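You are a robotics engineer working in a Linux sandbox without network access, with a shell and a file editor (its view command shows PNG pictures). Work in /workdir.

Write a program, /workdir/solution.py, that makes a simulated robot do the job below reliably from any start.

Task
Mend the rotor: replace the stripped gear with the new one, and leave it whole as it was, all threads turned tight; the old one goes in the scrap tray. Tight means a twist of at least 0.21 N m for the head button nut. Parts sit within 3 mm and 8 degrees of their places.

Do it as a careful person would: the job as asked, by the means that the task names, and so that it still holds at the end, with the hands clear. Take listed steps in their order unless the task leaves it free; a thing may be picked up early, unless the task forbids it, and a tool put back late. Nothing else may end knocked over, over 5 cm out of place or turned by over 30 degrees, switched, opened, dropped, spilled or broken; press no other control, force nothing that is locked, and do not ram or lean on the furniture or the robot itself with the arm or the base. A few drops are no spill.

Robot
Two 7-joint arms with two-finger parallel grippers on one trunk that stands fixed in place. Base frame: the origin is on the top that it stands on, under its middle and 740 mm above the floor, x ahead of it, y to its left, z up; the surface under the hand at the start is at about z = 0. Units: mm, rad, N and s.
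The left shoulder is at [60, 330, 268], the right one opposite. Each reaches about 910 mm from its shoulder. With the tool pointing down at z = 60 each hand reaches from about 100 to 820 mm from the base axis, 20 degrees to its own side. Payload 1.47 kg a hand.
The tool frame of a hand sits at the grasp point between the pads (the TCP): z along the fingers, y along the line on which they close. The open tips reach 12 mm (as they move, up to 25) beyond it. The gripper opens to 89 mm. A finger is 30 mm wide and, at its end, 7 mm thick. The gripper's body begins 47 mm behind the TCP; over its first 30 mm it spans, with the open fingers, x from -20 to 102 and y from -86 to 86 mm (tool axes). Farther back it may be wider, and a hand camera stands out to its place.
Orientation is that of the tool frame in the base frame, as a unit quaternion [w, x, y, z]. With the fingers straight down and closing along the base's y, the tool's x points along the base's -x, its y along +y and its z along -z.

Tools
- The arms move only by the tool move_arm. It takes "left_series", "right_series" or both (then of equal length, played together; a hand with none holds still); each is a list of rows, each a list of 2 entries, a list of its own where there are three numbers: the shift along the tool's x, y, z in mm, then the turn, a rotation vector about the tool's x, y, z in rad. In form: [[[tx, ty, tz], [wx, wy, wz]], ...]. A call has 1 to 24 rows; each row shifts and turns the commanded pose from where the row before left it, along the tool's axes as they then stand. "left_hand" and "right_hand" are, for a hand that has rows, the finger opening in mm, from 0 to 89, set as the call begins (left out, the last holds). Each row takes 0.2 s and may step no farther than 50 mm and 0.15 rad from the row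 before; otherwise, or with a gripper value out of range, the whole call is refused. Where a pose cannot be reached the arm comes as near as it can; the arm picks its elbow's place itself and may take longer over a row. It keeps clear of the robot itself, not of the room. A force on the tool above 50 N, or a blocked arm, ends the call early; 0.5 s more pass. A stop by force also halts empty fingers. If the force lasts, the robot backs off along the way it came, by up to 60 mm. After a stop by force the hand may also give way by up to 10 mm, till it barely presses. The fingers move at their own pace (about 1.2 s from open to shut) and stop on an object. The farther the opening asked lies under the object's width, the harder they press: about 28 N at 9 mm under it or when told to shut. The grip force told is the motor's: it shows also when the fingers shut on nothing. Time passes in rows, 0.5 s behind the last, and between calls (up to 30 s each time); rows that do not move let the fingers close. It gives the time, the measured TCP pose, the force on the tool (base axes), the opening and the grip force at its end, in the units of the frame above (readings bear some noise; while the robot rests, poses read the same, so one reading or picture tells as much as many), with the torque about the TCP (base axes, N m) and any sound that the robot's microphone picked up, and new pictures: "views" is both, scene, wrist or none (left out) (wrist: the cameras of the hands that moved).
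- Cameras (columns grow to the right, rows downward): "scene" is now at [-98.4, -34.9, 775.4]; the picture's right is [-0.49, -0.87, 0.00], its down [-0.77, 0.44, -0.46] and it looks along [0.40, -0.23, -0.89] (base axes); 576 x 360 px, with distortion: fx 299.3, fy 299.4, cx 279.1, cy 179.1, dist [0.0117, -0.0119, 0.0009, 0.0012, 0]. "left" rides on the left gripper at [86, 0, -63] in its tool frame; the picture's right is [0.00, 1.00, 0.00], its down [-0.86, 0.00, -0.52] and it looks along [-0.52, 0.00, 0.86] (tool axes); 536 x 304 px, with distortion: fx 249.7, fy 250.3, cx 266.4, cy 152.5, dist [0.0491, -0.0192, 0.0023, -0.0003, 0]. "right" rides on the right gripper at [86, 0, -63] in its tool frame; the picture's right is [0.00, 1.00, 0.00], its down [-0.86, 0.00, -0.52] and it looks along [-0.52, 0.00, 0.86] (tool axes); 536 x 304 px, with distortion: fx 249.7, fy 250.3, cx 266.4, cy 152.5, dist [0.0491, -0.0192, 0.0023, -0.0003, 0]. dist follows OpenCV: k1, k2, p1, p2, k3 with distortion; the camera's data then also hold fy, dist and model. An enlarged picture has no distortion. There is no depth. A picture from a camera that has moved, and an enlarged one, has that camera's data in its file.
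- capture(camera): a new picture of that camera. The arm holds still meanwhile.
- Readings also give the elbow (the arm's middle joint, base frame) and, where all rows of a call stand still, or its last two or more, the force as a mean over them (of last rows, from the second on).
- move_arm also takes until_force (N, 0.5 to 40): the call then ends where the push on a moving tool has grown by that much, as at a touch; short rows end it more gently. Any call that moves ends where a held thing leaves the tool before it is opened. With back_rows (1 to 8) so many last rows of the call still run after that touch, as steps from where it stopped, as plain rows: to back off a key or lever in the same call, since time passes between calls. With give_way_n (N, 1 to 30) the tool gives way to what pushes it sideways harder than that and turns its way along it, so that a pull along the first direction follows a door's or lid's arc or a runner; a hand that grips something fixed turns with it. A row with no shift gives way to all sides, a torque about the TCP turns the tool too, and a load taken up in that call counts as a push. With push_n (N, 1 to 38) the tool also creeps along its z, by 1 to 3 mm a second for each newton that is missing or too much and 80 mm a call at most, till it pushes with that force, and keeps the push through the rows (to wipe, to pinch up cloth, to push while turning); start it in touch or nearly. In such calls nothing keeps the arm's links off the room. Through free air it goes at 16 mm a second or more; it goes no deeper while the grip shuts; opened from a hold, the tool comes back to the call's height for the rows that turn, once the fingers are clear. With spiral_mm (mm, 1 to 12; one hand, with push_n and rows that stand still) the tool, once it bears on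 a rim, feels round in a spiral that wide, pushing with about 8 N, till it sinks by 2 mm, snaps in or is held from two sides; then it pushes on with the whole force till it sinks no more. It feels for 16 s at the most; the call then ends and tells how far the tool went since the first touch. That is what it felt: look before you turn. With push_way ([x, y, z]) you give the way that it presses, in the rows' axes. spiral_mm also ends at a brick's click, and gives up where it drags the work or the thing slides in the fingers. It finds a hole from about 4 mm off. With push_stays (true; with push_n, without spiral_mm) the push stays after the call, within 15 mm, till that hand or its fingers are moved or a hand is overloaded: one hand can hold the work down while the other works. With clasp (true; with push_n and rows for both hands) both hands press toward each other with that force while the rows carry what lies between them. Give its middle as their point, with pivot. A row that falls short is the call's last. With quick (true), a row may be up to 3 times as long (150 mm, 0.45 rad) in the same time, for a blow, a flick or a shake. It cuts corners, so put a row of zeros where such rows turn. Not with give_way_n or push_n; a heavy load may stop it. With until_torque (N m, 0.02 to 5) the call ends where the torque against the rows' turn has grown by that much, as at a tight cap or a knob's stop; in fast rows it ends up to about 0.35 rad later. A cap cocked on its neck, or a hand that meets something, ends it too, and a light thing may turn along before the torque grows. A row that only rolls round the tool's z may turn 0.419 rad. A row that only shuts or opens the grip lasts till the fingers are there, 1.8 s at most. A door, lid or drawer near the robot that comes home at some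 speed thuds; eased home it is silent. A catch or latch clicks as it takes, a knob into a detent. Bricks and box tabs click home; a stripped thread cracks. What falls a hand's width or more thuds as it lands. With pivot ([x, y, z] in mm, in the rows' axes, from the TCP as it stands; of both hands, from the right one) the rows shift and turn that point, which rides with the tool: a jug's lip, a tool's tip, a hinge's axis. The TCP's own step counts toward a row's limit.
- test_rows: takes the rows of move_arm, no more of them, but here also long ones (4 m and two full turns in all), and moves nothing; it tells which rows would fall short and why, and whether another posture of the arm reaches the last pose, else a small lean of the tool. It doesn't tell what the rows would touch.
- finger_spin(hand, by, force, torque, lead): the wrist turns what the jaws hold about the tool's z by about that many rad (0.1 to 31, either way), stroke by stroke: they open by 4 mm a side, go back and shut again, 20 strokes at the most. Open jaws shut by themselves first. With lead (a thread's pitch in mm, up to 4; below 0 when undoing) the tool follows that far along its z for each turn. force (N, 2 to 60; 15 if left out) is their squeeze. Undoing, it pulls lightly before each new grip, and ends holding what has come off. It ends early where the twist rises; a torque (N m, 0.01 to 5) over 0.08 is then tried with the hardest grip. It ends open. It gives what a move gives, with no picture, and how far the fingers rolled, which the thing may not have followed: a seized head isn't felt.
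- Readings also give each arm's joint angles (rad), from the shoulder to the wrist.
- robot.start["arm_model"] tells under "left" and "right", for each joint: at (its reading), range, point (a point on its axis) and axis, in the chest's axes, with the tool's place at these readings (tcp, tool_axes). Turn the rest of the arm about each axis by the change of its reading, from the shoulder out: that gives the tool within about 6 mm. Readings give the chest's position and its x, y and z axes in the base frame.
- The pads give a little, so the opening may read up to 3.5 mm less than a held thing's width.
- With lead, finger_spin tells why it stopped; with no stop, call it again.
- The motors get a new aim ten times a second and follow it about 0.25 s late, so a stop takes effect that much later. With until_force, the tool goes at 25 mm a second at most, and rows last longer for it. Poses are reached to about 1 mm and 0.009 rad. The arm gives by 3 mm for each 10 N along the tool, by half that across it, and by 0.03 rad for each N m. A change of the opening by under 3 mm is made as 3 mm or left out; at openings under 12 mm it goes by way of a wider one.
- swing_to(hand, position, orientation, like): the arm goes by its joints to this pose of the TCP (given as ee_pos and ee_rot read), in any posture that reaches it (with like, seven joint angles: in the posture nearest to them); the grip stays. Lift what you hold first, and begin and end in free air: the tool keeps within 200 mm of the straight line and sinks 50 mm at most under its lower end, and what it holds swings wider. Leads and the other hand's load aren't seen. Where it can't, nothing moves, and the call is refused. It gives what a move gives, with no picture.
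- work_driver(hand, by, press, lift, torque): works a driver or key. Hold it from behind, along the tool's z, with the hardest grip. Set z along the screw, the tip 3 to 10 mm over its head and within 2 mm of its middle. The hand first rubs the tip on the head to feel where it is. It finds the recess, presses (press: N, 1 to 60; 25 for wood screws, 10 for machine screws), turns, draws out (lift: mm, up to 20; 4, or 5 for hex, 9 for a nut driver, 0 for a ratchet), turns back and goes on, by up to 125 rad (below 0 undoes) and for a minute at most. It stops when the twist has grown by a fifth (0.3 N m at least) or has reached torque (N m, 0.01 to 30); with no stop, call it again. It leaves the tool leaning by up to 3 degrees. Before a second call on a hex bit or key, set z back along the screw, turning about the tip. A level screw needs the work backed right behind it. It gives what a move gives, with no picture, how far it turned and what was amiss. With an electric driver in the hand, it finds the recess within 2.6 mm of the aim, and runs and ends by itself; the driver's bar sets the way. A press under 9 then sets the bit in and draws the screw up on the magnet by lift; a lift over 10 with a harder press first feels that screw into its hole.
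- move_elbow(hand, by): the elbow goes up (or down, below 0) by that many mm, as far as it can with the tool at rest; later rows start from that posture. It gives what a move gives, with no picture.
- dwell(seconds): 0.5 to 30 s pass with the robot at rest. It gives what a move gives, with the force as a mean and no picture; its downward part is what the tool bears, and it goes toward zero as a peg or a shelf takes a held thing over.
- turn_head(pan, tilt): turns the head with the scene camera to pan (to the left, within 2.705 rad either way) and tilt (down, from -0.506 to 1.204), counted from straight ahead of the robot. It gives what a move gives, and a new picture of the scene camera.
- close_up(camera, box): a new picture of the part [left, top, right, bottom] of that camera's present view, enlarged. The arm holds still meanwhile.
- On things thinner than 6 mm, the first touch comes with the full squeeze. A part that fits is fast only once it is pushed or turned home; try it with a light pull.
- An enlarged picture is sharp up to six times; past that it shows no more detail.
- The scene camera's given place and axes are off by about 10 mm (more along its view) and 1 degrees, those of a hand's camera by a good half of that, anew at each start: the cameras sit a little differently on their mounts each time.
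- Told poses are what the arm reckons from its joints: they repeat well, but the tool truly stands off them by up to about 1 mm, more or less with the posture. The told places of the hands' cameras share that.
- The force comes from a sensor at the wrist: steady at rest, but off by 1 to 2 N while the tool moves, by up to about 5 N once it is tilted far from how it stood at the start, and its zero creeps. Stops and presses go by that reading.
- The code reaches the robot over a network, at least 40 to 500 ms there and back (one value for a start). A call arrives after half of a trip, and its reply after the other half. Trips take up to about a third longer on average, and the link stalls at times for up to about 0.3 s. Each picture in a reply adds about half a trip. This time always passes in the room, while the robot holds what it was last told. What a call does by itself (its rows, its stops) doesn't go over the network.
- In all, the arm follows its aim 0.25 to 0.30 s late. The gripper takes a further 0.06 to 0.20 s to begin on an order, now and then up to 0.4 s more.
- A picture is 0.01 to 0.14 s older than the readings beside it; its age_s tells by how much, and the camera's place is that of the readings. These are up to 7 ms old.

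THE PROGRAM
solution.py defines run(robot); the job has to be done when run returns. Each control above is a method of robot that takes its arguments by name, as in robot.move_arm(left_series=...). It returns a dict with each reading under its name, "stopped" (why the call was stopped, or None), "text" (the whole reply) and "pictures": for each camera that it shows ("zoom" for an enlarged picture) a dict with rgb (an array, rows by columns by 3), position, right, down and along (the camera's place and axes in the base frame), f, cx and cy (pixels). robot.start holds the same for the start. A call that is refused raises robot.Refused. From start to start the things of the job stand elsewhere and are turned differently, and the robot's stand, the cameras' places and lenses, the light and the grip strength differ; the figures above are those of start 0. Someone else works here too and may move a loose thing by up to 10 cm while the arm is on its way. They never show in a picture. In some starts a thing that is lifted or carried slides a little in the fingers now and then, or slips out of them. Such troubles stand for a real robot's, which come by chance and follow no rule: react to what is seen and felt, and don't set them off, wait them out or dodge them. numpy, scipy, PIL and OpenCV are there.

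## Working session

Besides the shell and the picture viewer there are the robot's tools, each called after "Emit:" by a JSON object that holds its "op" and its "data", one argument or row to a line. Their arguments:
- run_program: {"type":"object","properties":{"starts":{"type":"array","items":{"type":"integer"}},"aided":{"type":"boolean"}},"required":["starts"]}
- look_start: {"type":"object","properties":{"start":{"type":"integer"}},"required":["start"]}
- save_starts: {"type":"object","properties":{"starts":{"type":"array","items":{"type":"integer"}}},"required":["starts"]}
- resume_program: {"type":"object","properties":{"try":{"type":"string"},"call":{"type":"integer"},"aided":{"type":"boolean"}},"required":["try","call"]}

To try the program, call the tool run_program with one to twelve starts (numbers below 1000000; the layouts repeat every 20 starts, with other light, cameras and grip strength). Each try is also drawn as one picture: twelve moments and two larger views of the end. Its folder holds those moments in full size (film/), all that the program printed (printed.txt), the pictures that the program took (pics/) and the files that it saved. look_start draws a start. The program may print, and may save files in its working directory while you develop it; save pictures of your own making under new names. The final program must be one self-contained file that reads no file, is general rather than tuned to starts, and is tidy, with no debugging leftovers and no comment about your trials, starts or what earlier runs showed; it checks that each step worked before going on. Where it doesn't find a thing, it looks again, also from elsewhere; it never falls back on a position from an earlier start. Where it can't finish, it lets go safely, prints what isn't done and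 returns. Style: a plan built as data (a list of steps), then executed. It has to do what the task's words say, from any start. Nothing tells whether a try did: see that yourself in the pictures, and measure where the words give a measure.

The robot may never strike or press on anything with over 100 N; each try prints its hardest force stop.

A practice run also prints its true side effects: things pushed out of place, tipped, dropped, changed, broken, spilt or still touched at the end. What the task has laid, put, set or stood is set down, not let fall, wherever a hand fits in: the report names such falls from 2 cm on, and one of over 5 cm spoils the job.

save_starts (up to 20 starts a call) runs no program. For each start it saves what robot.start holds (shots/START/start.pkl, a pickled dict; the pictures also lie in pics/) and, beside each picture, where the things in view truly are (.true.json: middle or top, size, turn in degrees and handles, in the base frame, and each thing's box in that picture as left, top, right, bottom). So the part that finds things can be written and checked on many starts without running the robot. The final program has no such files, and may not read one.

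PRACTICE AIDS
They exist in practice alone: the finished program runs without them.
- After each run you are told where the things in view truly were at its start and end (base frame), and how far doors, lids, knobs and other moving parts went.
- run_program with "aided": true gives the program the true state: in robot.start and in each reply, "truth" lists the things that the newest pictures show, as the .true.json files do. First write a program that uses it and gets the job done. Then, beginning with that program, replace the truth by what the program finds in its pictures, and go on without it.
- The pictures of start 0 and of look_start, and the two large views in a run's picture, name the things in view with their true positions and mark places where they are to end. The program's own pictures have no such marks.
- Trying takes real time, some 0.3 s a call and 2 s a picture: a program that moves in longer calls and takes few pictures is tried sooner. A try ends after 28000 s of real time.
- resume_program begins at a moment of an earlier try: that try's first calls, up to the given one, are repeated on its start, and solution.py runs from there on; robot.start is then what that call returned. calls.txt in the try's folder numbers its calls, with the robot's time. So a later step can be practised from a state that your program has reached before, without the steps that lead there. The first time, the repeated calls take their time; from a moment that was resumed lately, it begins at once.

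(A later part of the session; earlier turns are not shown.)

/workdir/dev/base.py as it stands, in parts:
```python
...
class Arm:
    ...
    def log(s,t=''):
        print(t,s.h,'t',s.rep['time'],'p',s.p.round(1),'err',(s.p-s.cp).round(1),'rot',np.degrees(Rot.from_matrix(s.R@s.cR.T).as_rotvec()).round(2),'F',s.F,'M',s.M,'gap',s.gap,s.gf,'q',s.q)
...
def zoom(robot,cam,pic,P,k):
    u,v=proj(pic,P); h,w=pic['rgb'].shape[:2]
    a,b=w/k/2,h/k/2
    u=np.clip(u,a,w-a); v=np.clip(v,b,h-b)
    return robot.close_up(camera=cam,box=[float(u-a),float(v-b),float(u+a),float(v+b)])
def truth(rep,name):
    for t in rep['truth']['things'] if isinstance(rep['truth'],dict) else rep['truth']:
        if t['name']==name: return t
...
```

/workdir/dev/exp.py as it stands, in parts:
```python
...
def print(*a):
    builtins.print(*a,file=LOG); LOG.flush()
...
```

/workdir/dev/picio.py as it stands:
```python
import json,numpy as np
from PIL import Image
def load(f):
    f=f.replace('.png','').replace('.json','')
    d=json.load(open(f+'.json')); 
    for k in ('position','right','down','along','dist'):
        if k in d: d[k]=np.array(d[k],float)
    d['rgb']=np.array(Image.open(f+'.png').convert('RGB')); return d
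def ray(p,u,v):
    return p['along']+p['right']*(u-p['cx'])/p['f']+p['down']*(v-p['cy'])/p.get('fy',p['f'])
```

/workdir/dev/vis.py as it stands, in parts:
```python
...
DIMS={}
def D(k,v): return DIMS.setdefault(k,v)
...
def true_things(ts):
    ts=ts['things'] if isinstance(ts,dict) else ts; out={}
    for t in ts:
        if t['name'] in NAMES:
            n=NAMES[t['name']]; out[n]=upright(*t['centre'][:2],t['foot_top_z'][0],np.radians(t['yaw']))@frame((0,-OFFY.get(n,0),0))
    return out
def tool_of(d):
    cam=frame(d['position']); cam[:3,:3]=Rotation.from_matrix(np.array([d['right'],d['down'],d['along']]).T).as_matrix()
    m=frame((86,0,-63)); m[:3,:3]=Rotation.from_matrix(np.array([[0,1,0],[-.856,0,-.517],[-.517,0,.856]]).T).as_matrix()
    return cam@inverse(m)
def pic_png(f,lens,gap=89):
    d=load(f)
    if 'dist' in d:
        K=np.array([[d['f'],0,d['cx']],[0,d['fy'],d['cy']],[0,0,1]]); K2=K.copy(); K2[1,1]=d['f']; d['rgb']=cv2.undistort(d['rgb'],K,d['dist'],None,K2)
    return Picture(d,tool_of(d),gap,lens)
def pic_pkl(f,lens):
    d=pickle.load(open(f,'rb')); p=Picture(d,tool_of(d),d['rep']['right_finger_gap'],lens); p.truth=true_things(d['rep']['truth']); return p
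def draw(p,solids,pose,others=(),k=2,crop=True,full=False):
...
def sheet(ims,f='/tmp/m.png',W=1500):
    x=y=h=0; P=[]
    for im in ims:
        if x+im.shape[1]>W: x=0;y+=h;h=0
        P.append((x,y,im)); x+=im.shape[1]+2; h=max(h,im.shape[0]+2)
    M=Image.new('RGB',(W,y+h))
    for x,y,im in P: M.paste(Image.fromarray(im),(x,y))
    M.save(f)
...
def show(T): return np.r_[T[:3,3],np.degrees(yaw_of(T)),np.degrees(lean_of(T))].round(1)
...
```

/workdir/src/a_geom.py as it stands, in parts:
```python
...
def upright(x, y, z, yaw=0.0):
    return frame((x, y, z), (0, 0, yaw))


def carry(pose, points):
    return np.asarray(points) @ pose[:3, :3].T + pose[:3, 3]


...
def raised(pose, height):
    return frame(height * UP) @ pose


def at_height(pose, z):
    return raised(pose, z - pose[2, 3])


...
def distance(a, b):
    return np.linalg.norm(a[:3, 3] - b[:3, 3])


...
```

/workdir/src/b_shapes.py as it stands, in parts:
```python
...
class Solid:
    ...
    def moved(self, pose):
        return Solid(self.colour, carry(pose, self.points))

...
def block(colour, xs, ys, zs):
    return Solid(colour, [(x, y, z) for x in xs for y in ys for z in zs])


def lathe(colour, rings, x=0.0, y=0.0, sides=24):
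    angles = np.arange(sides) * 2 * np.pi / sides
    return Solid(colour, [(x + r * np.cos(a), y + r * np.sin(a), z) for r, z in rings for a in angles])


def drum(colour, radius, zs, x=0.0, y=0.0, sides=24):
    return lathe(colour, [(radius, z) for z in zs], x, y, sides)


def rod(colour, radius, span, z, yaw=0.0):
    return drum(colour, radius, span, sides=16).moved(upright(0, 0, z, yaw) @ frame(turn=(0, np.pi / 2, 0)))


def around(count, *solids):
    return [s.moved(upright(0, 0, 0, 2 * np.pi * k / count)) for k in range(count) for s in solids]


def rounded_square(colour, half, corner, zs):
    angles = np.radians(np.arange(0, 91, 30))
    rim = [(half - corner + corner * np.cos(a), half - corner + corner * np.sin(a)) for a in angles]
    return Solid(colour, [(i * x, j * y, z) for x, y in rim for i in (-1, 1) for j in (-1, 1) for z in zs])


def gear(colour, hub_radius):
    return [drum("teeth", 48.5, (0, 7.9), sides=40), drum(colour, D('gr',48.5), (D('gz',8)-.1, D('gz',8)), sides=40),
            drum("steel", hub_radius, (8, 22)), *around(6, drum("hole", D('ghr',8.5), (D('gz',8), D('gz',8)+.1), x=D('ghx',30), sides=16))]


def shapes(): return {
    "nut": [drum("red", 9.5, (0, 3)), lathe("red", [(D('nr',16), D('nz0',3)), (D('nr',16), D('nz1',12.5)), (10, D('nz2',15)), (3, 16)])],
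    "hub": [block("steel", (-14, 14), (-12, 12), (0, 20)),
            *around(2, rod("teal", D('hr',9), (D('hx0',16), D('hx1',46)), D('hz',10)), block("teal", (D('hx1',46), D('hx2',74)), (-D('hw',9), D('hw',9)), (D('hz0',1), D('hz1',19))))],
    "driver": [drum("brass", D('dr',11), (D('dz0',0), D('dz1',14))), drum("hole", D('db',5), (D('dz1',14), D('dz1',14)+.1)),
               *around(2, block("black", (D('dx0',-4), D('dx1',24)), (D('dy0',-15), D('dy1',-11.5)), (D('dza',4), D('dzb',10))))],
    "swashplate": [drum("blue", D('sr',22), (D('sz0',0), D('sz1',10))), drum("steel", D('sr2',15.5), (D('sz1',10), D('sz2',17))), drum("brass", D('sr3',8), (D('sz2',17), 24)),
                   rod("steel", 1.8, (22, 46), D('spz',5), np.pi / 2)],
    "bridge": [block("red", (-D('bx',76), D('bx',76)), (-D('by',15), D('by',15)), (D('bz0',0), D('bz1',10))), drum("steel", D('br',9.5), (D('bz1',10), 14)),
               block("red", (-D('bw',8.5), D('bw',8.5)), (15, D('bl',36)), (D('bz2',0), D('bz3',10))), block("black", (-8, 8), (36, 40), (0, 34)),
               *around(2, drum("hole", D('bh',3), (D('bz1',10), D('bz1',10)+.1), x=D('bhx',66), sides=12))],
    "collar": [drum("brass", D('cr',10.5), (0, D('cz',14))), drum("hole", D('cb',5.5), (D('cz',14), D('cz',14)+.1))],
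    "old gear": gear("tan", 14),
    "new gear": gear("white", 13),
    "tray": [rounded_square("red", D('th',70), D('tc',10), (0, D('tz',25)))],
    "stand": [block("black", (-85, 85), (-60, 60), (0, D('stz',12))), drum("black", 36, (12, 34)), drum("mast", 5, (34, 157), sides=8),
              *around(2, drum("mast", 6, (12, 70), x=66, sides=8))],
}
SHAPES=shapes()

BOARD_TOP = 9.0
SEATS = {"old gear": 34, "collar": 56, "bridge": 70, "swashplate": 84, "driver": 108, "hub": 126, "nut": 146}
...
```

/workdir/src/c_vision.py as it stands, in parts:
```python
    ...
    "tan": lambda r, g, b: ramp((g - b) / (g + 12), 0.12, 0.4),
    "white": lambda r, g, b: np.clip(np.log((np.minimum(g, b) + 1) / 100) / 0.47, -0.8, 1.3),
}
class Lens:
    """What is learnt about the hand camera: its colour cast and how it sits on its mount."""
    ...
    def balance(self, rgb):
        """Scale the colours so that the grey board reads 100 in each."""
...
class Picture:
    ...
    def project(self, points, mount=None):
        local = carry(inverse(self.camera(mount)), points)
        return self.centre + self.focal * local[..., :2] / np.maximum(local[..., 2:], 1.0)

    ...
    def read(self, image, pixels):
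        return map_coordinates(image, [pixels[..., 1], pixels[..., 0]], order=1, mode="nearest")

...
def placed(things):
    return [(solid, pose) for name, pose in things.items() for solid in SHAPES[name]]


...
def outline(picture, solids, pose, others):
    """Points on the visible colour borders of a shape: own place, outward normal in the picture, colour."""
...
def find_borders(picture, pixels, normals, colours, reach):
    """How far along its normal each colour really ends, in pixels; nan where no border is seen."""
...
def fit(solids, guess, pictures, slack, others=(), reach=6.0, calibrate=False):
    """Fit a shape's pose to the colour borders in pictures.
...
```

View /tmp/m.png

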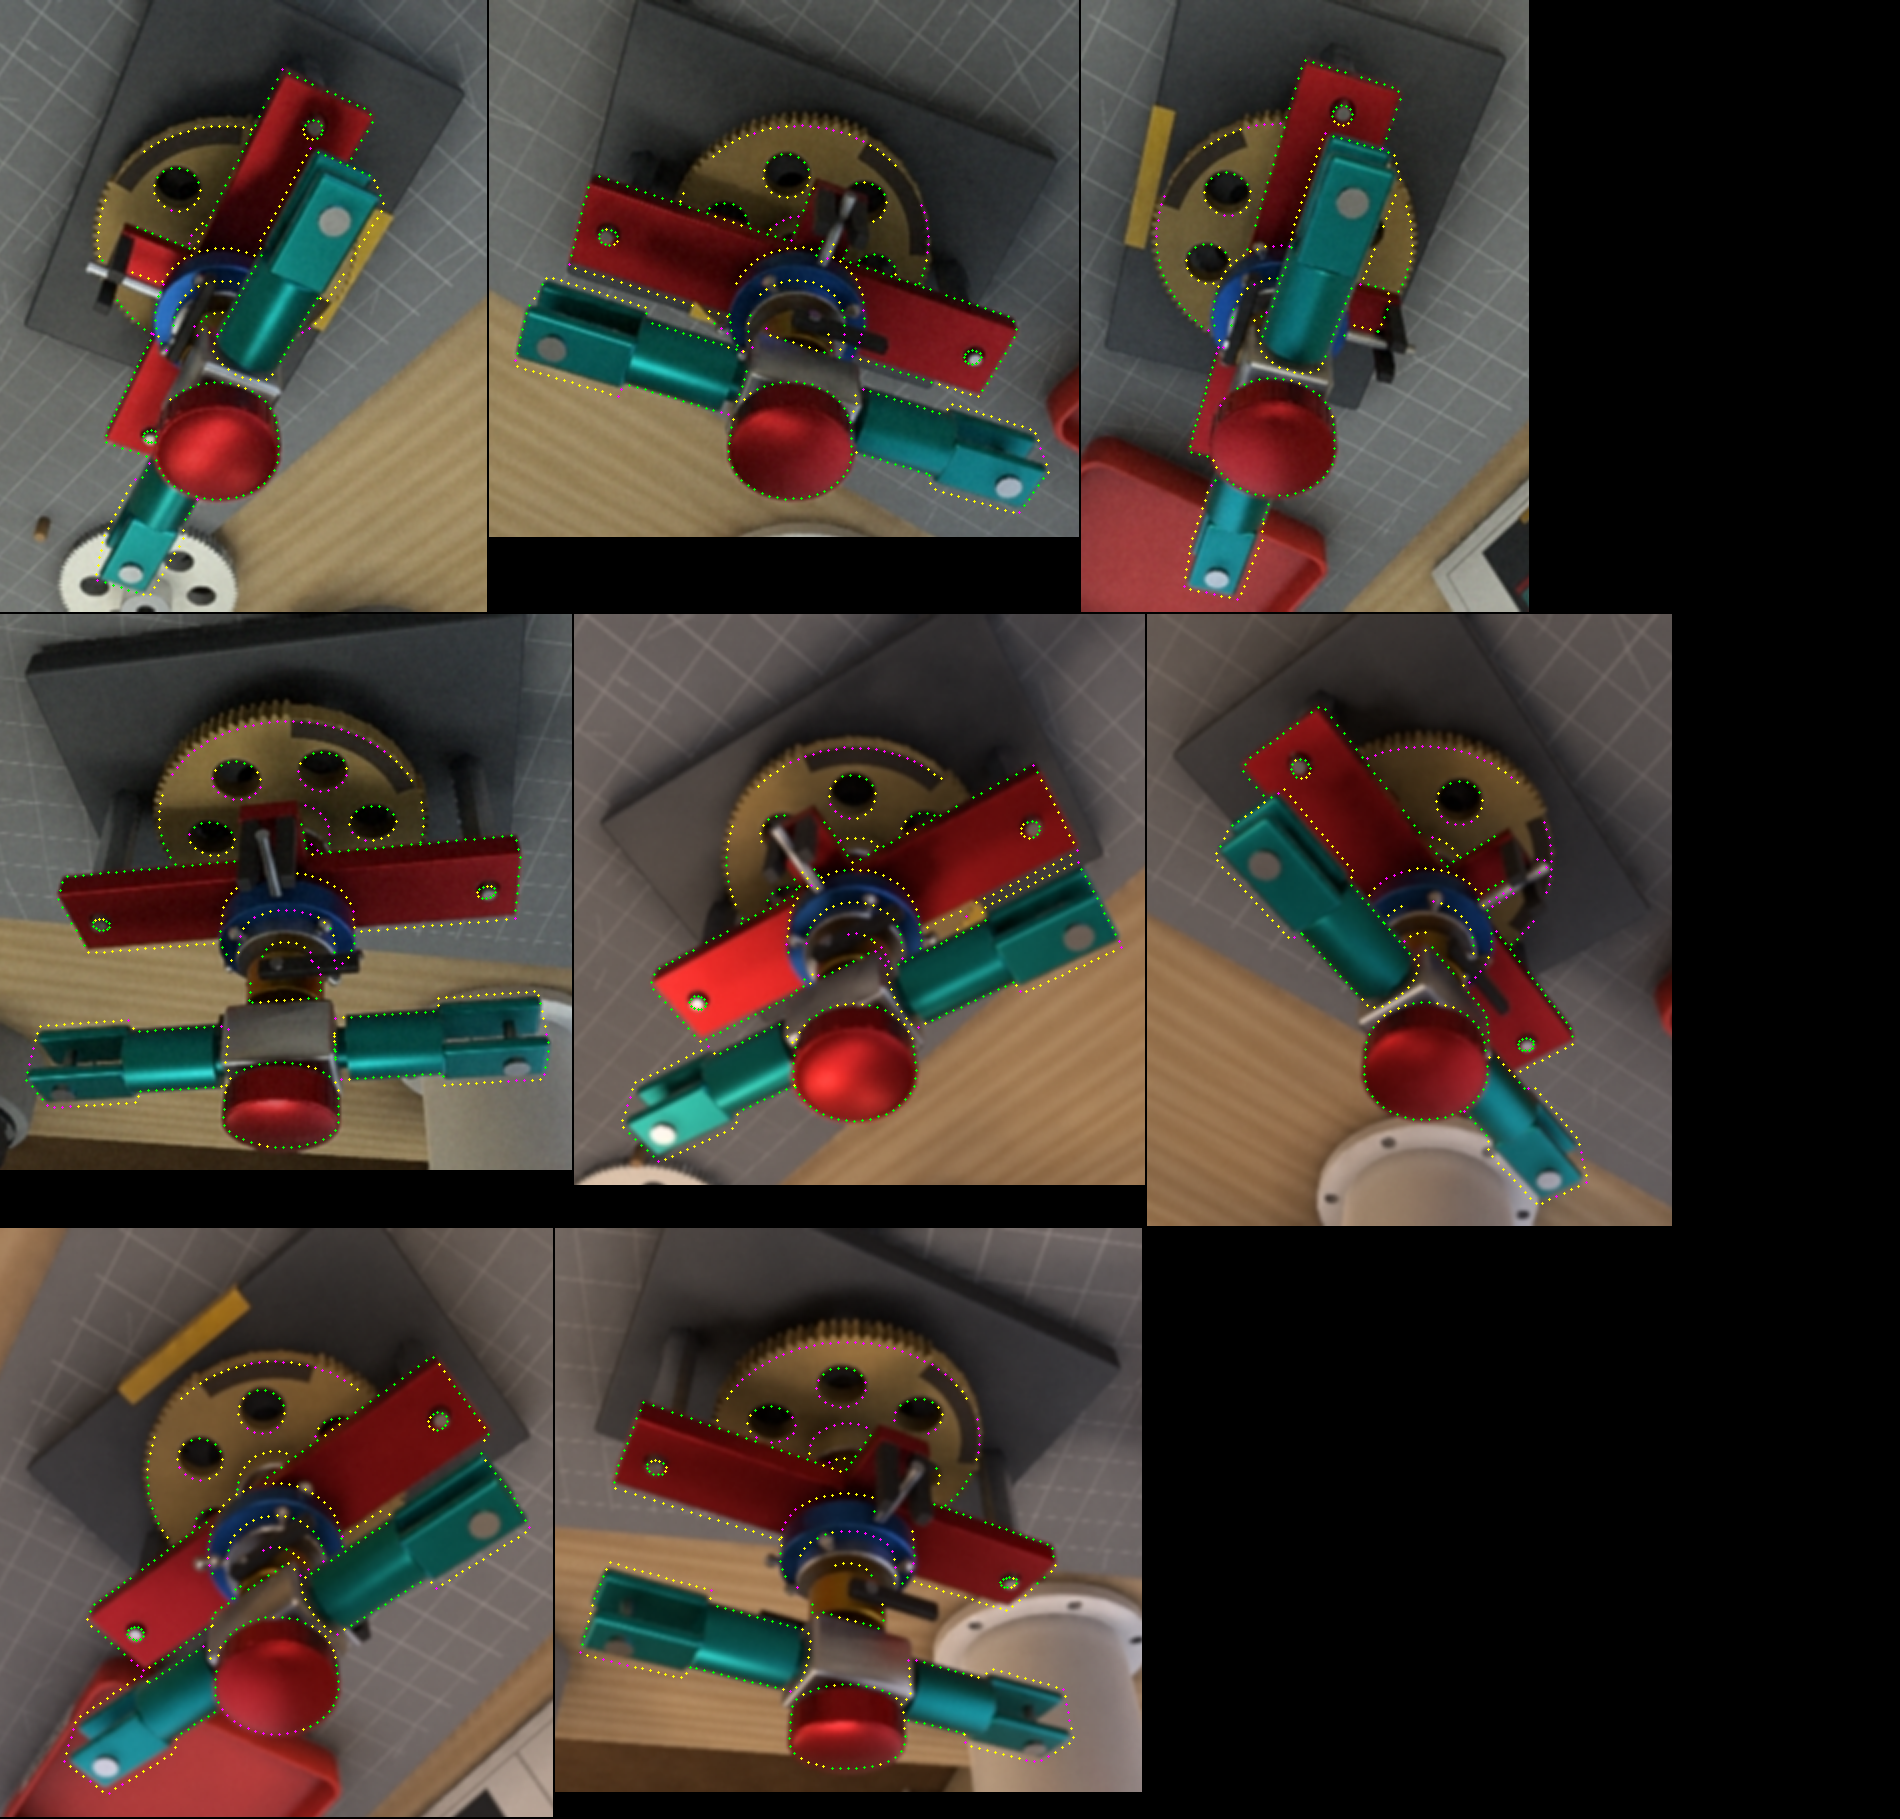

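```bash
cd /workdir; python3 - <<'EOF'
s=open('src/b_shapes.py').read()
s=s.replace('''    "old gear": gear("tan", 14),
    "new gear": gear("white", 13),''','''    "old gear": [drum("tan", D('or',49), (0, 8), sides=40), drum("plain", 14, (8, 22))],
    "new gear": gear("white", 13),''')
s=s.replace('drum("steel", hub_radius, (8, 22))','drum("plain", hub_radius, (8, 22))')
open('src/b_shapes.py','w').write(s)
EOF
cat > /tmp/t2.py <<'EOF'
exec(open('/workdir/dev/vis.py').read())
import time
STK=['bridge','swashplate','driver','hub','nut']
def rs(): return [s.moved(upright(0,0,SEATS[n])) for n in STK for s in SHAPES[n]]
sets=[]
for s in (0,1,10,12,13,17,18):
    lens=Lens(); fs=sorted(glob.glob(f'runs/009_start{s}/pics/*right.png')); lens.balance(load(fs[1])['rgb'])
    zs=sorted(glob.glob(f'runs/009_start{s}/pics/*zoom.png'))
    tt=true_things(json.load(open(glob.glob(f'shots/{s}/pics/*scene.true.json')[0])))
    sets.append([[pic_png(f,lens) for f in zs[1:5]],tt['stand'],s,tt,[pic_png(zs[0],lens),pic_png(fs[1],lens)],pic_png(zs[5],lens)])
lens=Lens(); lens.balance(load('runs/009_start3/pics/006_right.png')['rgb'])
P3=lambda n,r='010': pic_pkl(f'runs/{r}_start3/s_{n}.pkl',lens)
cal=[P3(f'cal{i}') for i in range(4)]; sets.append([cal,cal[0].truth['stand'],3,None])
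short={'nut':'nut','hub':'hub','driver':'driver','swashplate':'swashp','bridge':'bridge','collar':'collar','new gear':'stripped','tray':'stripped'}
close={n:([P3(k+'_park'),P3(k+'_re','012'),P3('over')],[P3(k+'_on'),P3(k+'_back','012')] if n!='nut' else [P3('nut_on')]) for n,k in short.items()}
close['new gear']=([P3('stripped_re','012'),P3('over')],[P3('stripped_back','012')]); close['tray']=([P3('stripped_park'),P3('over'),P3('cal1')],[])
def cost(n,items):
    c=[]
    for p,T,oth in items:
        pts,nn,col=outline(p,SHAPES[n],T,oth)
        if len(pts)<5: continue
        k=p.focal/distance(p.told,T); m=np.abs(find_borders(p,p.project(carry(T,pts)),nn,col,max(3,int(2*k))))/k
        c.append(np.minimum(np.nan_to_num(m,nan=9),1.5)*(0.25 if oth and len(oth)>6 and n not in('tray',) else 1)); W.append(1)
    return np.concatenate(c).mean()
W=[]
pre={'nut':'n','hub':'h','driver':'d','swashplate':'s','bridge':'b','collar':'c','new gear':'g','tray':'t'}
skip={'stz','dx0','dx1','dy0','dy1','dza','dzb','spz','nr','sr','by','cr','bx','hx2'}
for it in range(3):
    for S in sets: S[1],a=fit(rs(),at_height(S[1],9),S[0],[8,8,1,0,0,.2],reach=10 if it==0 else 4,calibrate=True); print(S[2],show(S[1]),round(a,2),end='; ')
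    print()
    for n in pre:
        items=[]
        if n in STK:
            for S in sets[::2]:
                oth=placed({m:raised(S[1],SEATS[m]) for m in STK if m!=n}); items+=[(p,raised(S[1],SEATS[n]),oth) for p in S[0]]
        ps,on=close[n]; T=ps[1].truth[n]; oth=placed({'old gear':ps[0].truth['old gear']}) if n=='tray' else []
        T,a=fit(SHAPES[n],T,ps,[3,3,0,0,0,.1],oth,reach=3); items+=[(p,T,oth) for p in ps]
        for p in on:
            T2=raised(sets[-1][1],SEATS[n]) if n!='new gear' else p.truth[n]
            T2,a2=fit(SHAPES[n],T2,[p],[1,1,0,0,0,.1],reach=3); items.append((p,T2,[]))
        if n=='tray':
            for S in sets[:-1]: T3,_=fit(SHAPES[n],S[3][n],S[4],[3,3,0,0,0,.1],reach=4); items+=[(p,T3,[]) for p in S[4]]
        for k in [k for k in DIMS if k[0]==pre[n] and k not in skip]:
            v0=DIMS[k]; best=(9,v0)
            for d in np.array([0,-1,1,-2,2,-4,4])*(0.6,0.3,0.15)[it]:
                DIMS[k]=round(v0+d,2)
                if DIMS[k]<0: continue
                SHAPES.update(shapes()); c=cost(n,items)+0.002*abs(d)
                if c<best[0]: best=(c,DIMS[k])
            DIMS[k]=best[1]
        SHAPES.update(shapes())
        if it==2: print(n,show(T),round(a,2),round(best[0],2),{k:v for k,v in DIMS.items() if k[0]==pre[n]})
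json.dump(DIMS,open('dev/dims.json','w'))
ims=[]
for n in pre:
    ps,on=close[n]; T,a=fit(SHAPES[n],ps[1].truth[n],ps,[3,3,0,0,0,.1],reach=3); ims.append(draw(ps[0 if n in('new gear','hub','tray') else 1],SHAPES[n],T,full=True,k=1 if n=='tray' else 2))
sheet(ims)
EOF
time python3 /tmp/t2.py 2>&1 | sed 's/np.float64//g'
```

```text
Traceback (most recent call last):
  File "/tmp/t2.py", line 13, in <module>
    cal=[P3(f'cal{i}') for i in range(4)]; sets.append([cal,cal[0].truth['stand'],3,None])
         ~~^^^^^^^^^^^
  File "/tmp/t2.py", line 12, in <lambda>
    P3=lambda n,r='010': pic_pkl(f'runs/{r}_start3/s_{n}.pkl',lens)
                         ~~~~~~~^^^^^^^^^^^^^^^^^^^^^^^^^^^^^^^^^^^
  File "<string>", line 29, in pic_pkl
KeyError: 'right_finger_gap'
real	0m0.850s
user	0m0.942s
sys	0m0.109s
```

View /tmp/m.png

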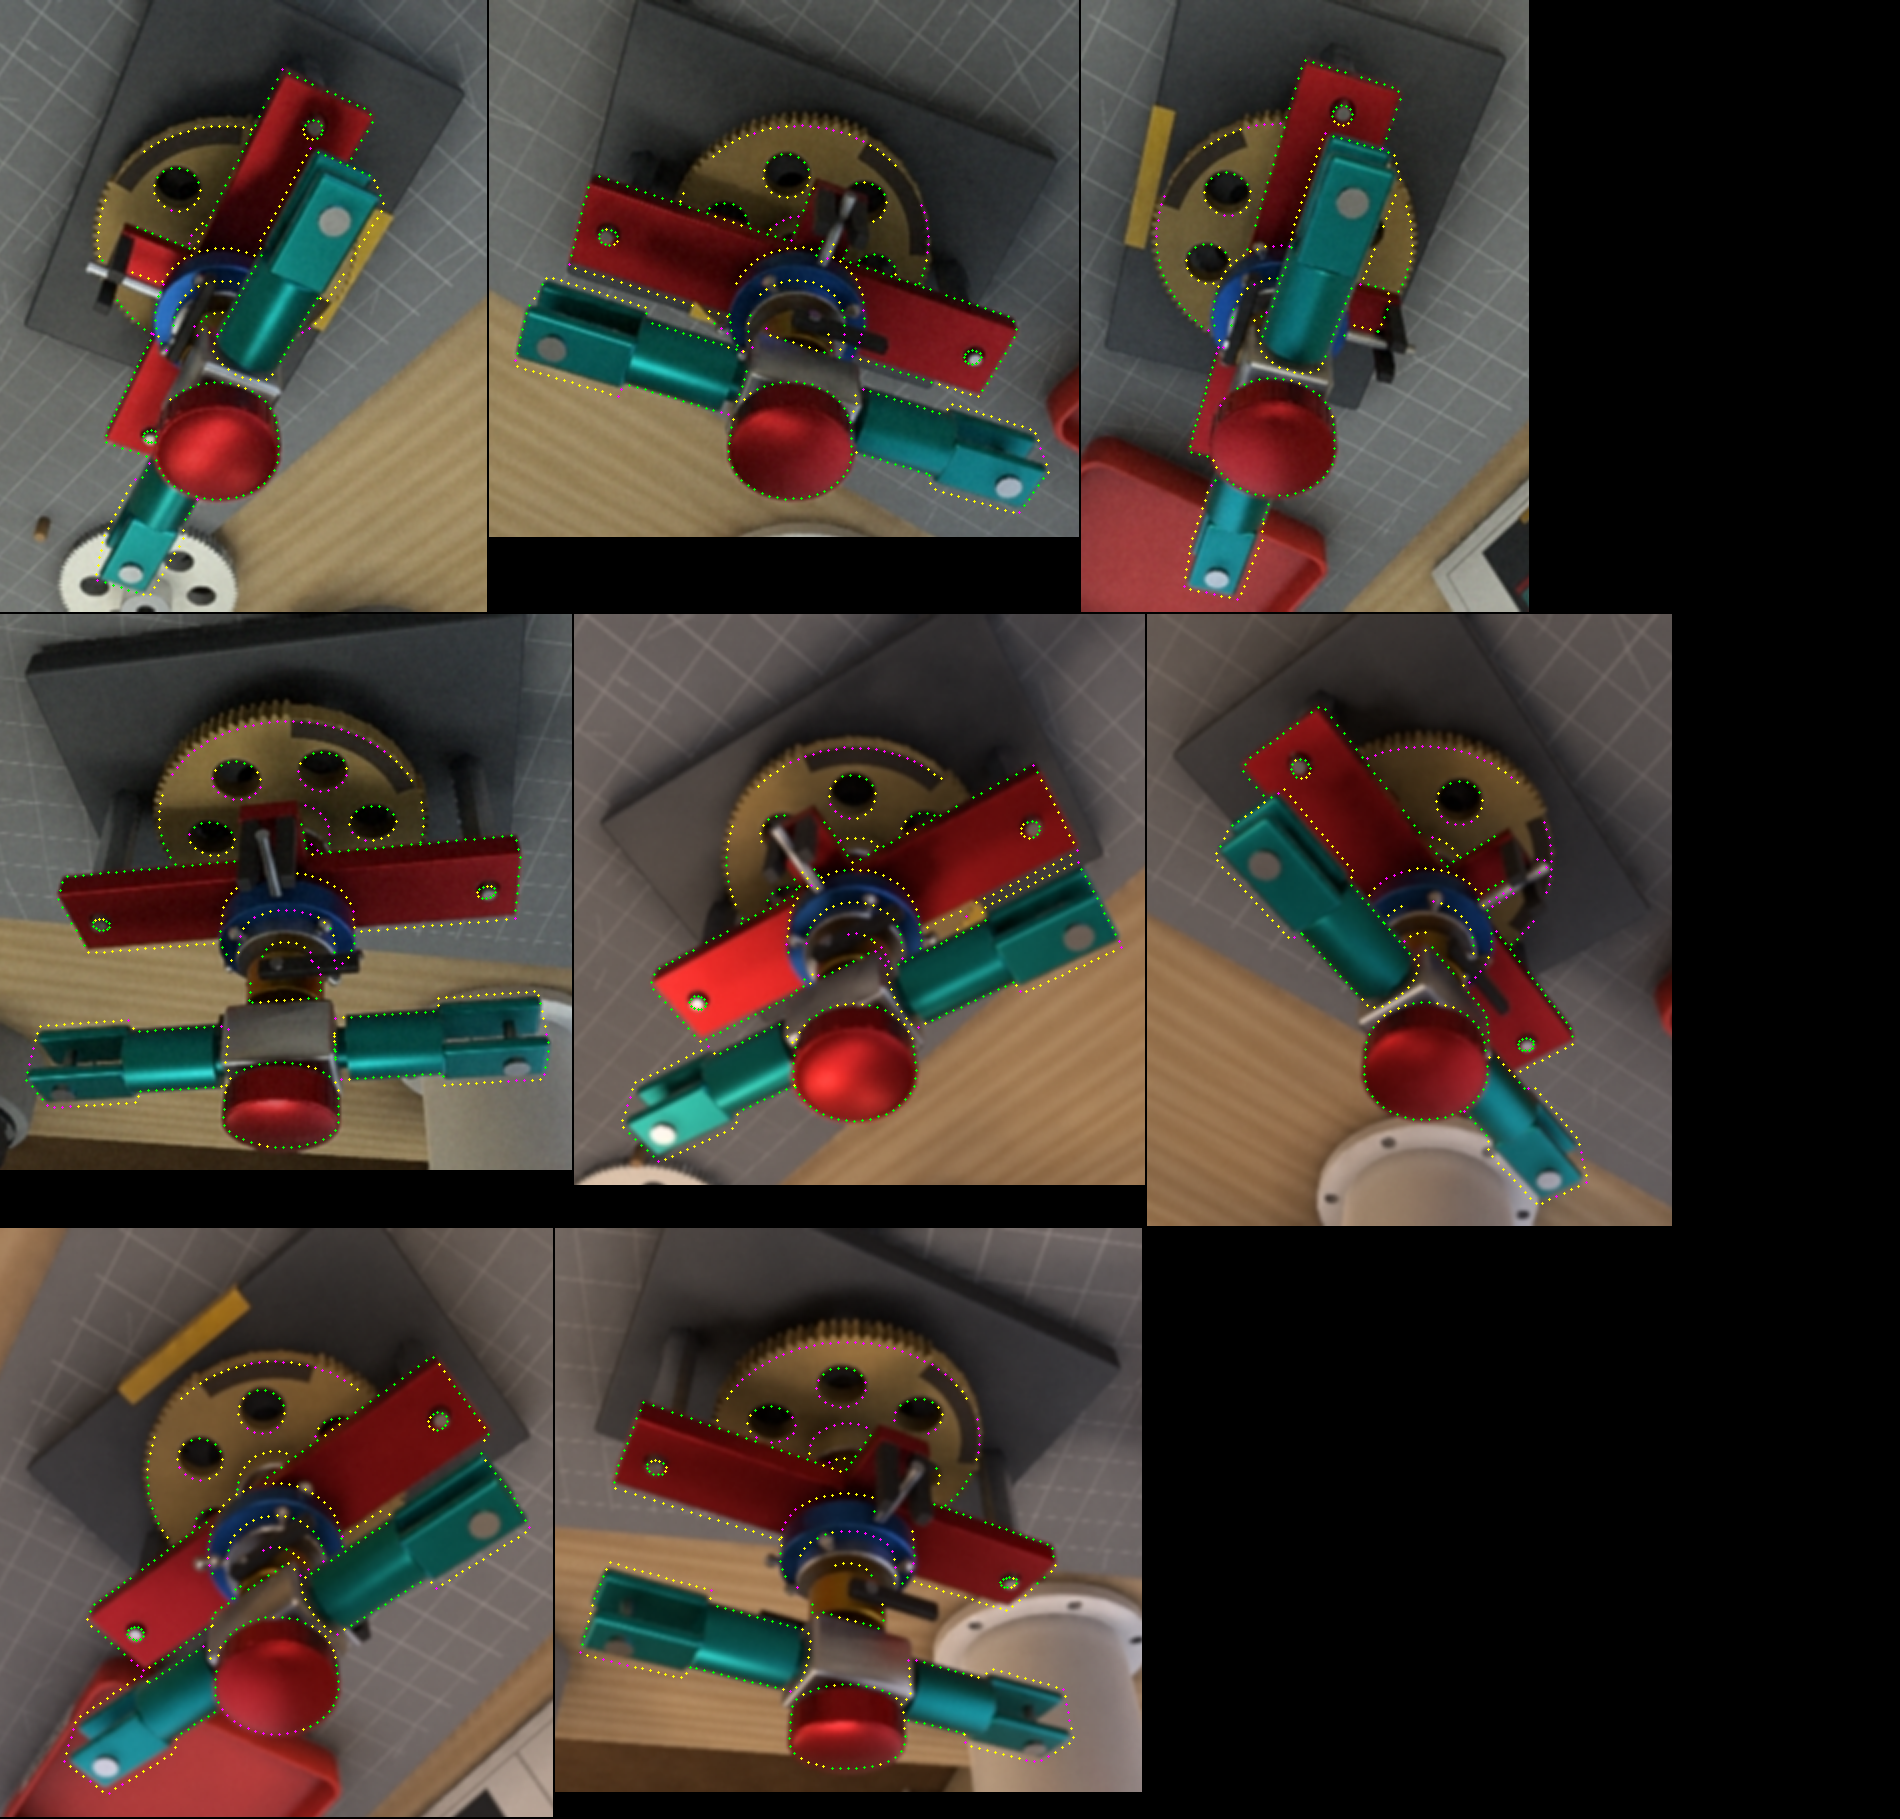

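```bash
cd /workdir; python3 - <<'EOF'
s=open('dev/vis.py').read()
s=s.replace("p=Picture(d,tool_of(d),d['rep']['right_finger_gap'],lens)","p=Picture(d,tool_of(d),d['rep'].get('right_finger_gap',{'nut':(46,32),'hub':(40,24),'driver':(46,31),'swashp':(56,44),'bridge':(46,30),'collar':(36,21),'stripped':(42,28),'new':(42,26)}.get(f.split('/s_')[1].split('_')[0],(89,89) if 'cal' in f else (42,42))['held' in f]),lens)")
open('dev/vis.py','w').write(s)
EOF
time python3 /tmp/t2.py 2>&1 | sed 's/np.float64//g'
```

```text
0 [ 282.4 -246.5    9.   -71.7    0. ] 0.54; 1 [ 301.1 -149.1    9.  -146.     0. ] 0.55; 10 [ 254.3 -190.5    9.2  -66.8    0. ] 0.52; 12 [ 292.8 -143.8    8.5  -90.9    0. ] 0.52; 13 [ 280.3 -182.5    8.7 -111.3    0. ] 0.55; 17 [ 247.3 -185.5    8.5 -107.6    0. ] 0.53; 18 [ 308.  -145.4    8.8  -78.4    0. ] 0.55; 3 [ 267.5 -180.9    8.7  -74.7    0. ] 0.58; 
Traceback (most recent call last):
  File "/tmp/t2.py", line 48, in <module>
    SHAPES.update(shapes()); c=cost(n,items)+0.002*abs(d)
                               ~~~~^^^^^^^^^
  File "/tmp/t2.py", line 24, in cost
    return np.concatenate(c).mean()
           ~~~~~~~~~~~~~~^^^
ValueError: need at least one array to concatenate
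real	0m22.570s
user	0m22.173s
sys	0m0.552s
```

```bash
cd /workdir; sed -i 's/drum("teeth", 48.5, (0, 7.9), sides=40)/drum("teeth", D("gr",48.5), (0, D("gz",8)-.1), sides=40)/; s/drum("plain", hub_radius, (8, 22))/drum("plain", hub_radius, (D("gz",8), 22))/' src/b_shapes.py; sed -i 's/return np.concatenate(c).mean()/return np.concatenate(c).mean() if c else 8/' /tmp/t2.py; time python3 /tmp/t2.py 2>&1 | sed 's/np.float64//g' | tail -9
```

```text
0 [ 282.4 -246.5    9.   -71.7    0. ] 0.54; 1 [ 301.1 -149.1    9.  -146.     0. ] 0.55; 10 [ 254.3 -190.5    9.2  -66.8    0. ] 0.52; 12 [ 292.8 -143.8    8.5  -90.9    0. ] 0.52; 13 [ 280.3 -182.5    8.7 -111.3    0. ] 0.55; 17 [ 247.3 -185.5    8.5 -107.6    0. ] 0.53; 18 [ 308.  -145.4    8.8  -78.4    0. ] 0.55; 3 [ 267.5 -180.9    8.7  -74.7    0. ] 0.58; 
Traceback (most recent call last):
  File "/tmp/t2.py", line 36, in <module>
    ps,on=close[n]; T=ps[1].truth[n]; oth=placed({'old gear':ps[0].truth['old gear']}) if n=='tray' else []
                      ~~~~~~~~~~~^^^
KeyError: 'tray'
real	0m23.185s
user	0m23.016s
sys	0m0.364s
```

```bash
cd /workdir; sed -i "s/T=ps\[1\].truth\[n\];/T=ps[1].truth.get(n,ps[0].truth.get(n));/; s/fit(SHAPES\[n\],ps\[1\].truth\[n\]/fit(SHAPES[n],ps[1].truth.get(n,ps[0].truth.get(n))/" /tmp/t2.py; time python3 /tmp/t2.py 2>&1 | sed 's/np.float64//g' | tail -9
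```

```text
0 [ 282.3 -246.6    9.2  -71.9    0. ] 0.72; 1 [ 301.  -149.2    9.2 -145.8    0. ] 0.75; 10 [ 254.3 -190.4    9.4  -67.1    0. ] 0.74; 12 [ 292.7 -143.8    8.4  -90.9    0. ] 0.73; 13 [ 280.4 -182.5    8.5 -110.9    0. ] 0.75; 17 [ 247.3 -185.6    8.4 -107.3    0. ] 0.72; 18 [ 308.  -145.4    8.8  -78.7    0. ] 0.75; 3 [ 267.5 -180.9    8.8  -74.9    0. ] 0.76; 
nut [398.4 -29.8   9.   69.5   0. ] 0.96 0.19 {'nr': 16, 'nz0': (3.0), 'nz1': (13.25), 'nz2': (15.0)}
hub [395.5 130.1   9.  -75.1   0. ] 0.87 0.16 {'hr': (9.0), 'hx0': (18.55), 'hx1': (46.9), 'hz': (10.0), 'hx2': 74, 'hw': (7.8), 'hz0': (2.5), 'hz1': (17.5)}
driver [334.8 -21.    9.  -75.    0. ] 0.78 0.51 {'dr': (12.2), 'dz0': (0.0), 'dz1': (13.4), 'db': (1.1), 'dx0': -4, 'dx1': 24, 'dy0': -15, 'dy1': -11.5, 'dza': 4, 'dzb': 10}
swashplate [262.5 -40.7   9.  -75.6   0. ] 0.5 0.55 {'sr': 22, 'sz0': (3.15), 'sz1': (11.2), 'sr2': (15.95), 'sz2': (16.55), 'sr3': (8.0), 'spz': 5, 'stz': 12}
bridge [314.8  94.7   9.  -75.1   0. ] 0.8 0.24 {'bx': 76, 'by': 15, 'bz0': (0.0), 'bz1': (10.0), 'br': (11.9), 'bw': (7.9), 'bl': (36.6), 'bz2': (0.0), 'bz3': (10.0), 'bh': (3.0), 'bhx': (67.05)}
collar [250.4 100.7   9.  -76.9   0. ] 0.8 0.65 {'cr': 10.5, 'cz': (12.65), 'cb': (1.3)}
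new gear [156.4  25.    9.   32.8   0. ] 0.87 0.37 {'gr': (49.85), 'gz': (8.0), 'ghr': (8.5), 'ghx': (30.15)}
tray [ 321.4 -399.6    9.   -89.9    0. ] 0.65 0.76 {'th': (69.7), 'tc': (13.0), 'tz': (24.1)}
real	1m11.036s
user	1m10.614s
sys	0m0.596s
```

View /tmp/m.png

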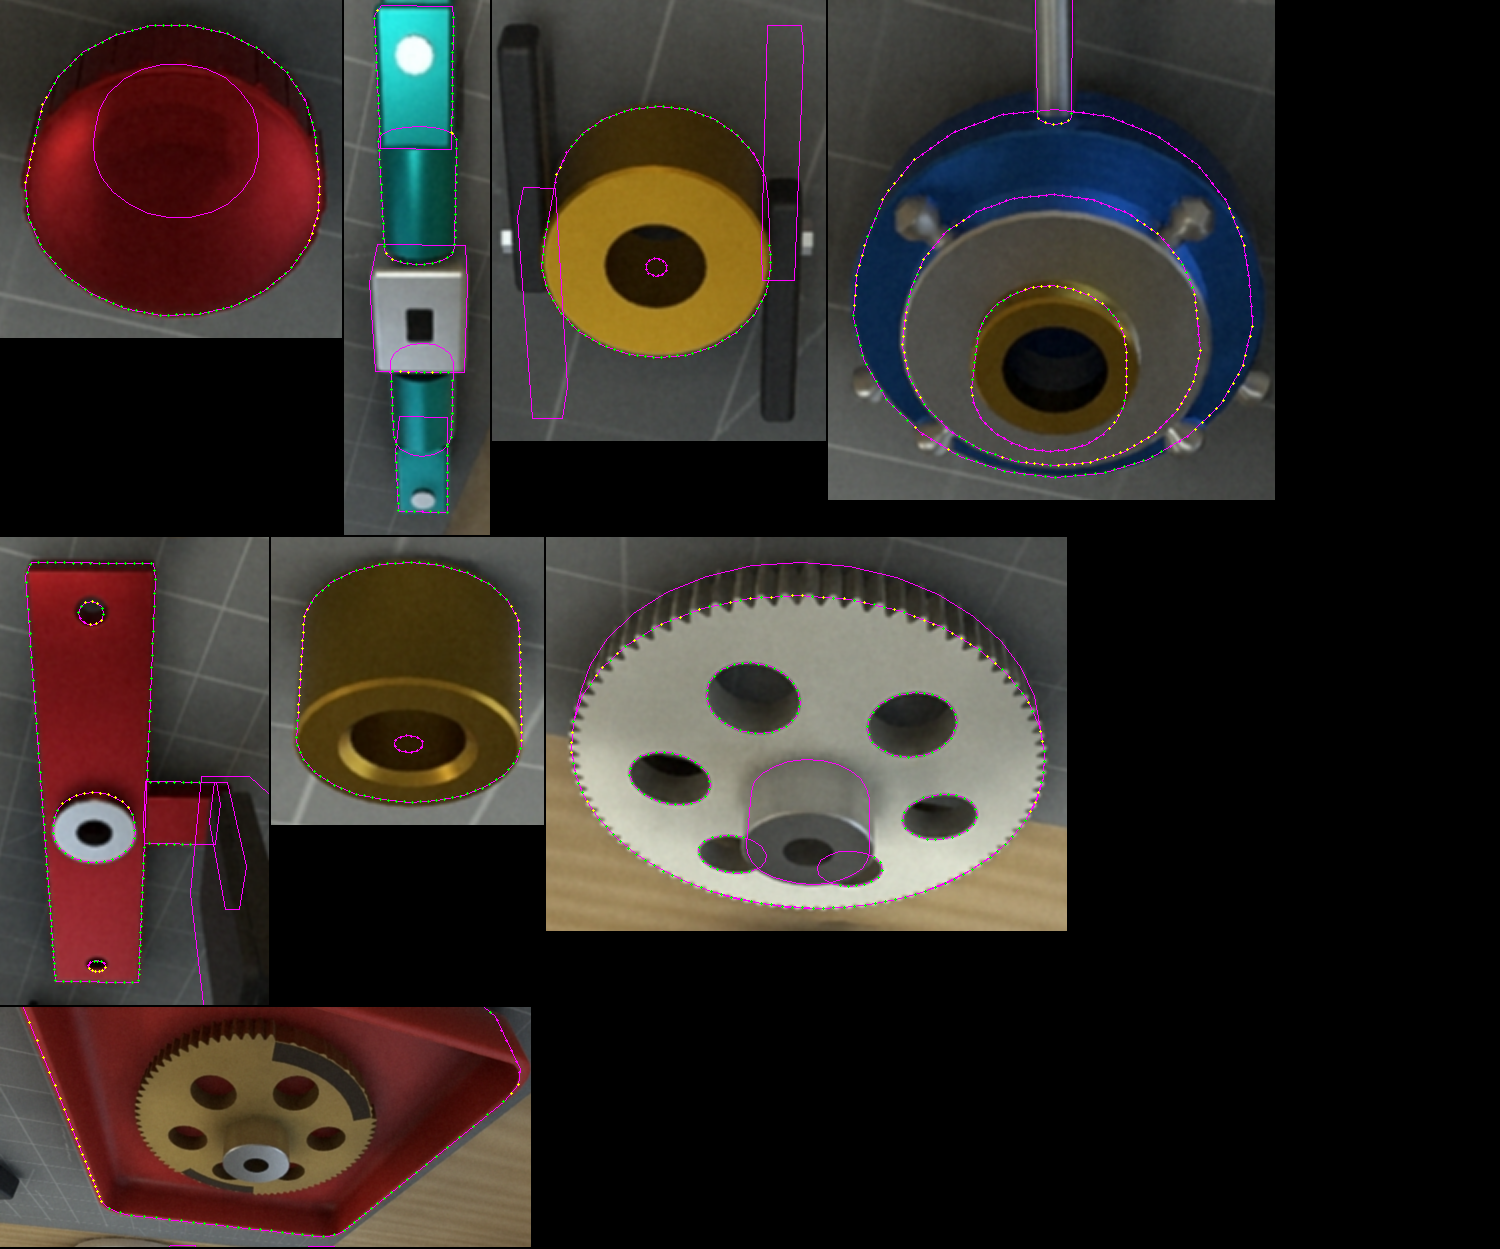

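```bash
cd /workdir; python3 - <<'EOF'
import re,json
s=open('src/b_shapes.py').read()
a=s.index('    "driver": ['); b=s.index('    "bridge": [')
s=s[:a]+'''    "driver": [drum("brass", D('dr',12), (D('dz0',0), D('dz1',14))), *around(2, block("black", (-4, 24), (12, 15.5), (4, 10)))],
    "swashplate": [drum("blue", 22, (D('sz0',0), D('sz1',8))), drum("blue", D('sr1',15), (D('sz1',8), D('szn',15))), drum("steel", D('sr2',16), (D('szn',15), D('sz2',19))), drum("brass", D('sr3',8), (D('sz2',19), 24)),
                   rod("steel", 1.8, (22, 46), D('spz',4), np.pi / 2)],
'''+s[b:]
s=s.replace(''', drum("hole", D('cb',5.5), (D('cz',14), D('cz',14)+.1))]''',']')
open('src/b_shapes.py','w').write(s)
d=json.load(open('dev/dims.json')); d={k:v for k,v in d.items() if k[0] not in 'sdc'}; d['bhx']=67; d['gr']=49.3
json.dump(d,open('dev/dims.json','w'))
s=open('/tmp/t2.py').read()
s=s.replace("'bridge':'b','collar':'c','new gear':'g','tray':'t'}","'bridge':'b','collar':'c'}").replace("[3,3,0,0,0,.1]","[3,3,1,0,0,.1]").replace("'dza','dzb','spz',","")
open('/tmp/t2.py','w').write(s)
EOF
time python3 /tmp/t2.py 2>&1 | sed 's/np.float64//g' | tail -7
```

```text
0 [ 282.3 -246.6    9.2  -72.     0. ] 0.77; 1 [ 301.1 -149.2    9.1 -145.7    0. ] 0.8; 10 [ 254.3 -190.5    9.5  -67.2    0. ] 0.77; 12 [ 292.7 -143.7    8.2  -90.9    0. ] 0.75; 13 [ 280.4 -182.5    8.5 -110.9    0. ] 0.77; 17 [ 247.3 -185.5    8.4 -107.3    0. ] 0.75; 18 [ 308.  -145.4    8.6  -78.7    0. ] 0.77; 3 [ 267.5 -180.9    8.7  -74.9    0. ] 0.78; 
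nut [398.8 -29.7   9.5  69.2   0. ] 0.97 0.18 {'nr': 16, 'nz0': (3.45), 'nz1': (13.25), 'nz2': (15.0)}
hub [395.4 130.8  10.6 -75.1   0. ] 0.94 0.15 {'hr': (9.0), 'hx0': (18.7), 'hx1': (46.6), 'hz': (10.0), 'hx2': 74, 'hw': (7.65), 'hz0': (2.35), 'hz1': (17.5)}
driver [334.7 -20.3   9.5 -74.9   0. ] 0.9 0.36 {'dr': (12.0), 'dz0': (0.9), 'dz1': (14.15)}
swashplate [264.7 -40.7  10.6 -74.3   0. ] 0.85 0.4 {'sz0': (0.15), 'sz1': (11.6), 'sr1': (15.0), 'szn': (15.75), 'sr2': (16.15), 'sz2': (17.65), 'sr3': (7.7), 'spz': (5.35), 'stz': 12}
bridge [314.8  95.2  10.1 -75.1   0. ] 0.86 0.22 {'bx': 76, 'by': 15, 'bz0': (0.0), 'bz1': (9.25), 'br': (11.9), 'bw': (7.9), 'bl': (36.6), 'bz2': (0.15), 'bz3': (9.85), 'bh': (3.0), 'bhx': (67.0)}
collar [248.9 100.4   7.7 -75.8   0. ] 0.94 0.46 {'cr': 10.5, 'cz': (13.25)}
real	1m7.794s
user	1m7.284s
sys	0m0.580s
```

```bash
cd /workdir; python3 - <<'EOF'
s=open('src/b_shapes.py').read()
a=s.index('def gear('); b=s.index('BOARD_TOP')
s=s[:a]+'''def shapes(): return {
    "nut": [drum("red", 9.5, (0, 3.3)), lathe("red", [(16, 3.3), (16, 13.2), (10, 15), (3, 16)])],
    "hub": [block("steel", (-14, 14), (-12, 12), (0, 20)),
            *around(2, rod("teal", 9, (18.5, 46.5), 10), block("teal", (46.5, 74), (-7.7, 7.7), (2.4, 17.6)))],
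    "driver": [drum("brass", 12, (0.5, 14)), *around(2, block("plain", (-4, 24), (12, 15.5), (4, 10)))],
    "swashplate": [drum("blue", 22, (0, 11.5)), drum("blue", 15, (11.5, 15.5)), drum("steel", 16, (15.5, 17.7)),
                   drum("brass", 7.7, (17.7, 24)), rod("plain", 1.8, (22, 46), 5.5, np.pi / 2)],
    "bridge": [block("red", (-8, 8), (15, 36.5), (0, 9.7)), block("red", (-76, 76), (-15, 15), (0, 9.7)),
               drum("steel", 12, (9.7, 14)), block("plain", (-8, 8), (36, 40), (0, 34)),
               *around(2, drum("hole", 3, (9.7, 9.8), x=67, sides=12))],
    "collar": [drum("brass", 10.5, (0, 13.5))],
    "old gear": [drum("tan", 49, (0, 8), sides=40), drum("plain", 14, (8, 22))],
    "new gear": [drum("plain", 49.3, (0, 7.9), sides=40), drum("white", 49.3, (7.9, 8), sides=40),
                 drum("plain", 13, (8, 22)), *around(6, drum("hole", 8.5, (8, 8.1), x=30, sides=16))],
    "tray": [rounded_square("red", 70, 13, (0, 24.5))],
    "stand": [block("dark", (-85, 85), (-60, 60), (0, D('qz',10))), block("brass", (-D('qx',28), D('qx',28)), (-D('qy0',60), -D('qy1',50)), (D('qz',10), D('qz',10)+.2)),
              drum("plain", 36, (26, 34)), drum("plain", 5, (34, 157), sides=8), *around(2, drum("plain", 6, (10, 83), x=67, sides=8))],
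}
SHAPES=shapes()

'''+s[b:]
open('src/b_shapes.py','w').write(s)
s=open('src/c_vision.py').read()
s=s.replace('''    "white":''','''    "dark": lambda r, g, b: np.clip(np.log(100 / (g + 1)) / 0.47, -0.3, 2.0),
    "white":''')
open('src/c_vision.py','w').write(s)
import os; os.remove('dev/dims.json')
s=open('/tmp/t2.py').read()
s=s[:s.index('short=')]+s[s.index('def cost'):s.index('W=[]')]+'''
W=[]
for S in sets: S[1],a=fit(rs(),at_height(S[1],9),S[0],[8,8,1,0,0,.2],reach=10,calibrate=True)
bare=[P3(f'bare{i}') for i in range(4)]
items=[(p,sets[-1][1],[]) for p in bare]
for S in sets[::2]: items+=[(p,S[1],placed({m:raised(S[1],SEATS[m]) for m in SEATS})) for p in S[0]]
for it in range(4):
  for k in list(DIMS):
    v0=DIMS[k]; best=(9,v0)
    for d in np.array([0,-1,1,-2,2,-4,4])*(1,1,0.3,0.15)[it]:
        DIMS[k]=round(v0+d,2); SHAPES.update(shapes()); c=cost('stand',items)+0.001*abs(d)
        if c<best[0]: best=(c,DIMS[k])
    DIMS[k]=best[1]
SHAPES.update(shapes()); print(DIMS,best,show(sets[-1][1]))
for ps in [[b] for b in bare]+[bare]: T,a=fit(SHAPES['stand'],sets[-1][1]@upright(2,2,0,.02),ps,[3,3,.5,0,0,.1]); print(show(T),a)
sheet([draw(p,SHAPES['stand'],sets[-1][1],full=True,k=2) for p in bare[:3]])
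'''
open('/tmp/t3.py','w').write(s)
EOF
python3 /tmp/t3.py | sed 's/np.float64//g'
```

```text
{'qz': (15.0), 'qx': (30.0), 'qy0': (60.3), 'qy1': (52.7)} ((0.29768684606160606), (52.7)) [ 267.5 -180.9    8.8  -74.9    0. ]
[ 268.3 -181.3    9.2  -74.8    0. ] 0.9512195121951219
[ 267.9 -180.3    9.1  -74.8    0. ] 0.8031496062992126
[ 267.3 -181.     8.9  -74.9    0. ] 0.9752066115702479
[ 268.6 -181.1    9.   -74.9    0. ] 0.9242424242424242
[ 267.7 -180.9    8.8  -74.8    0. ] 0.8424657534246576
```

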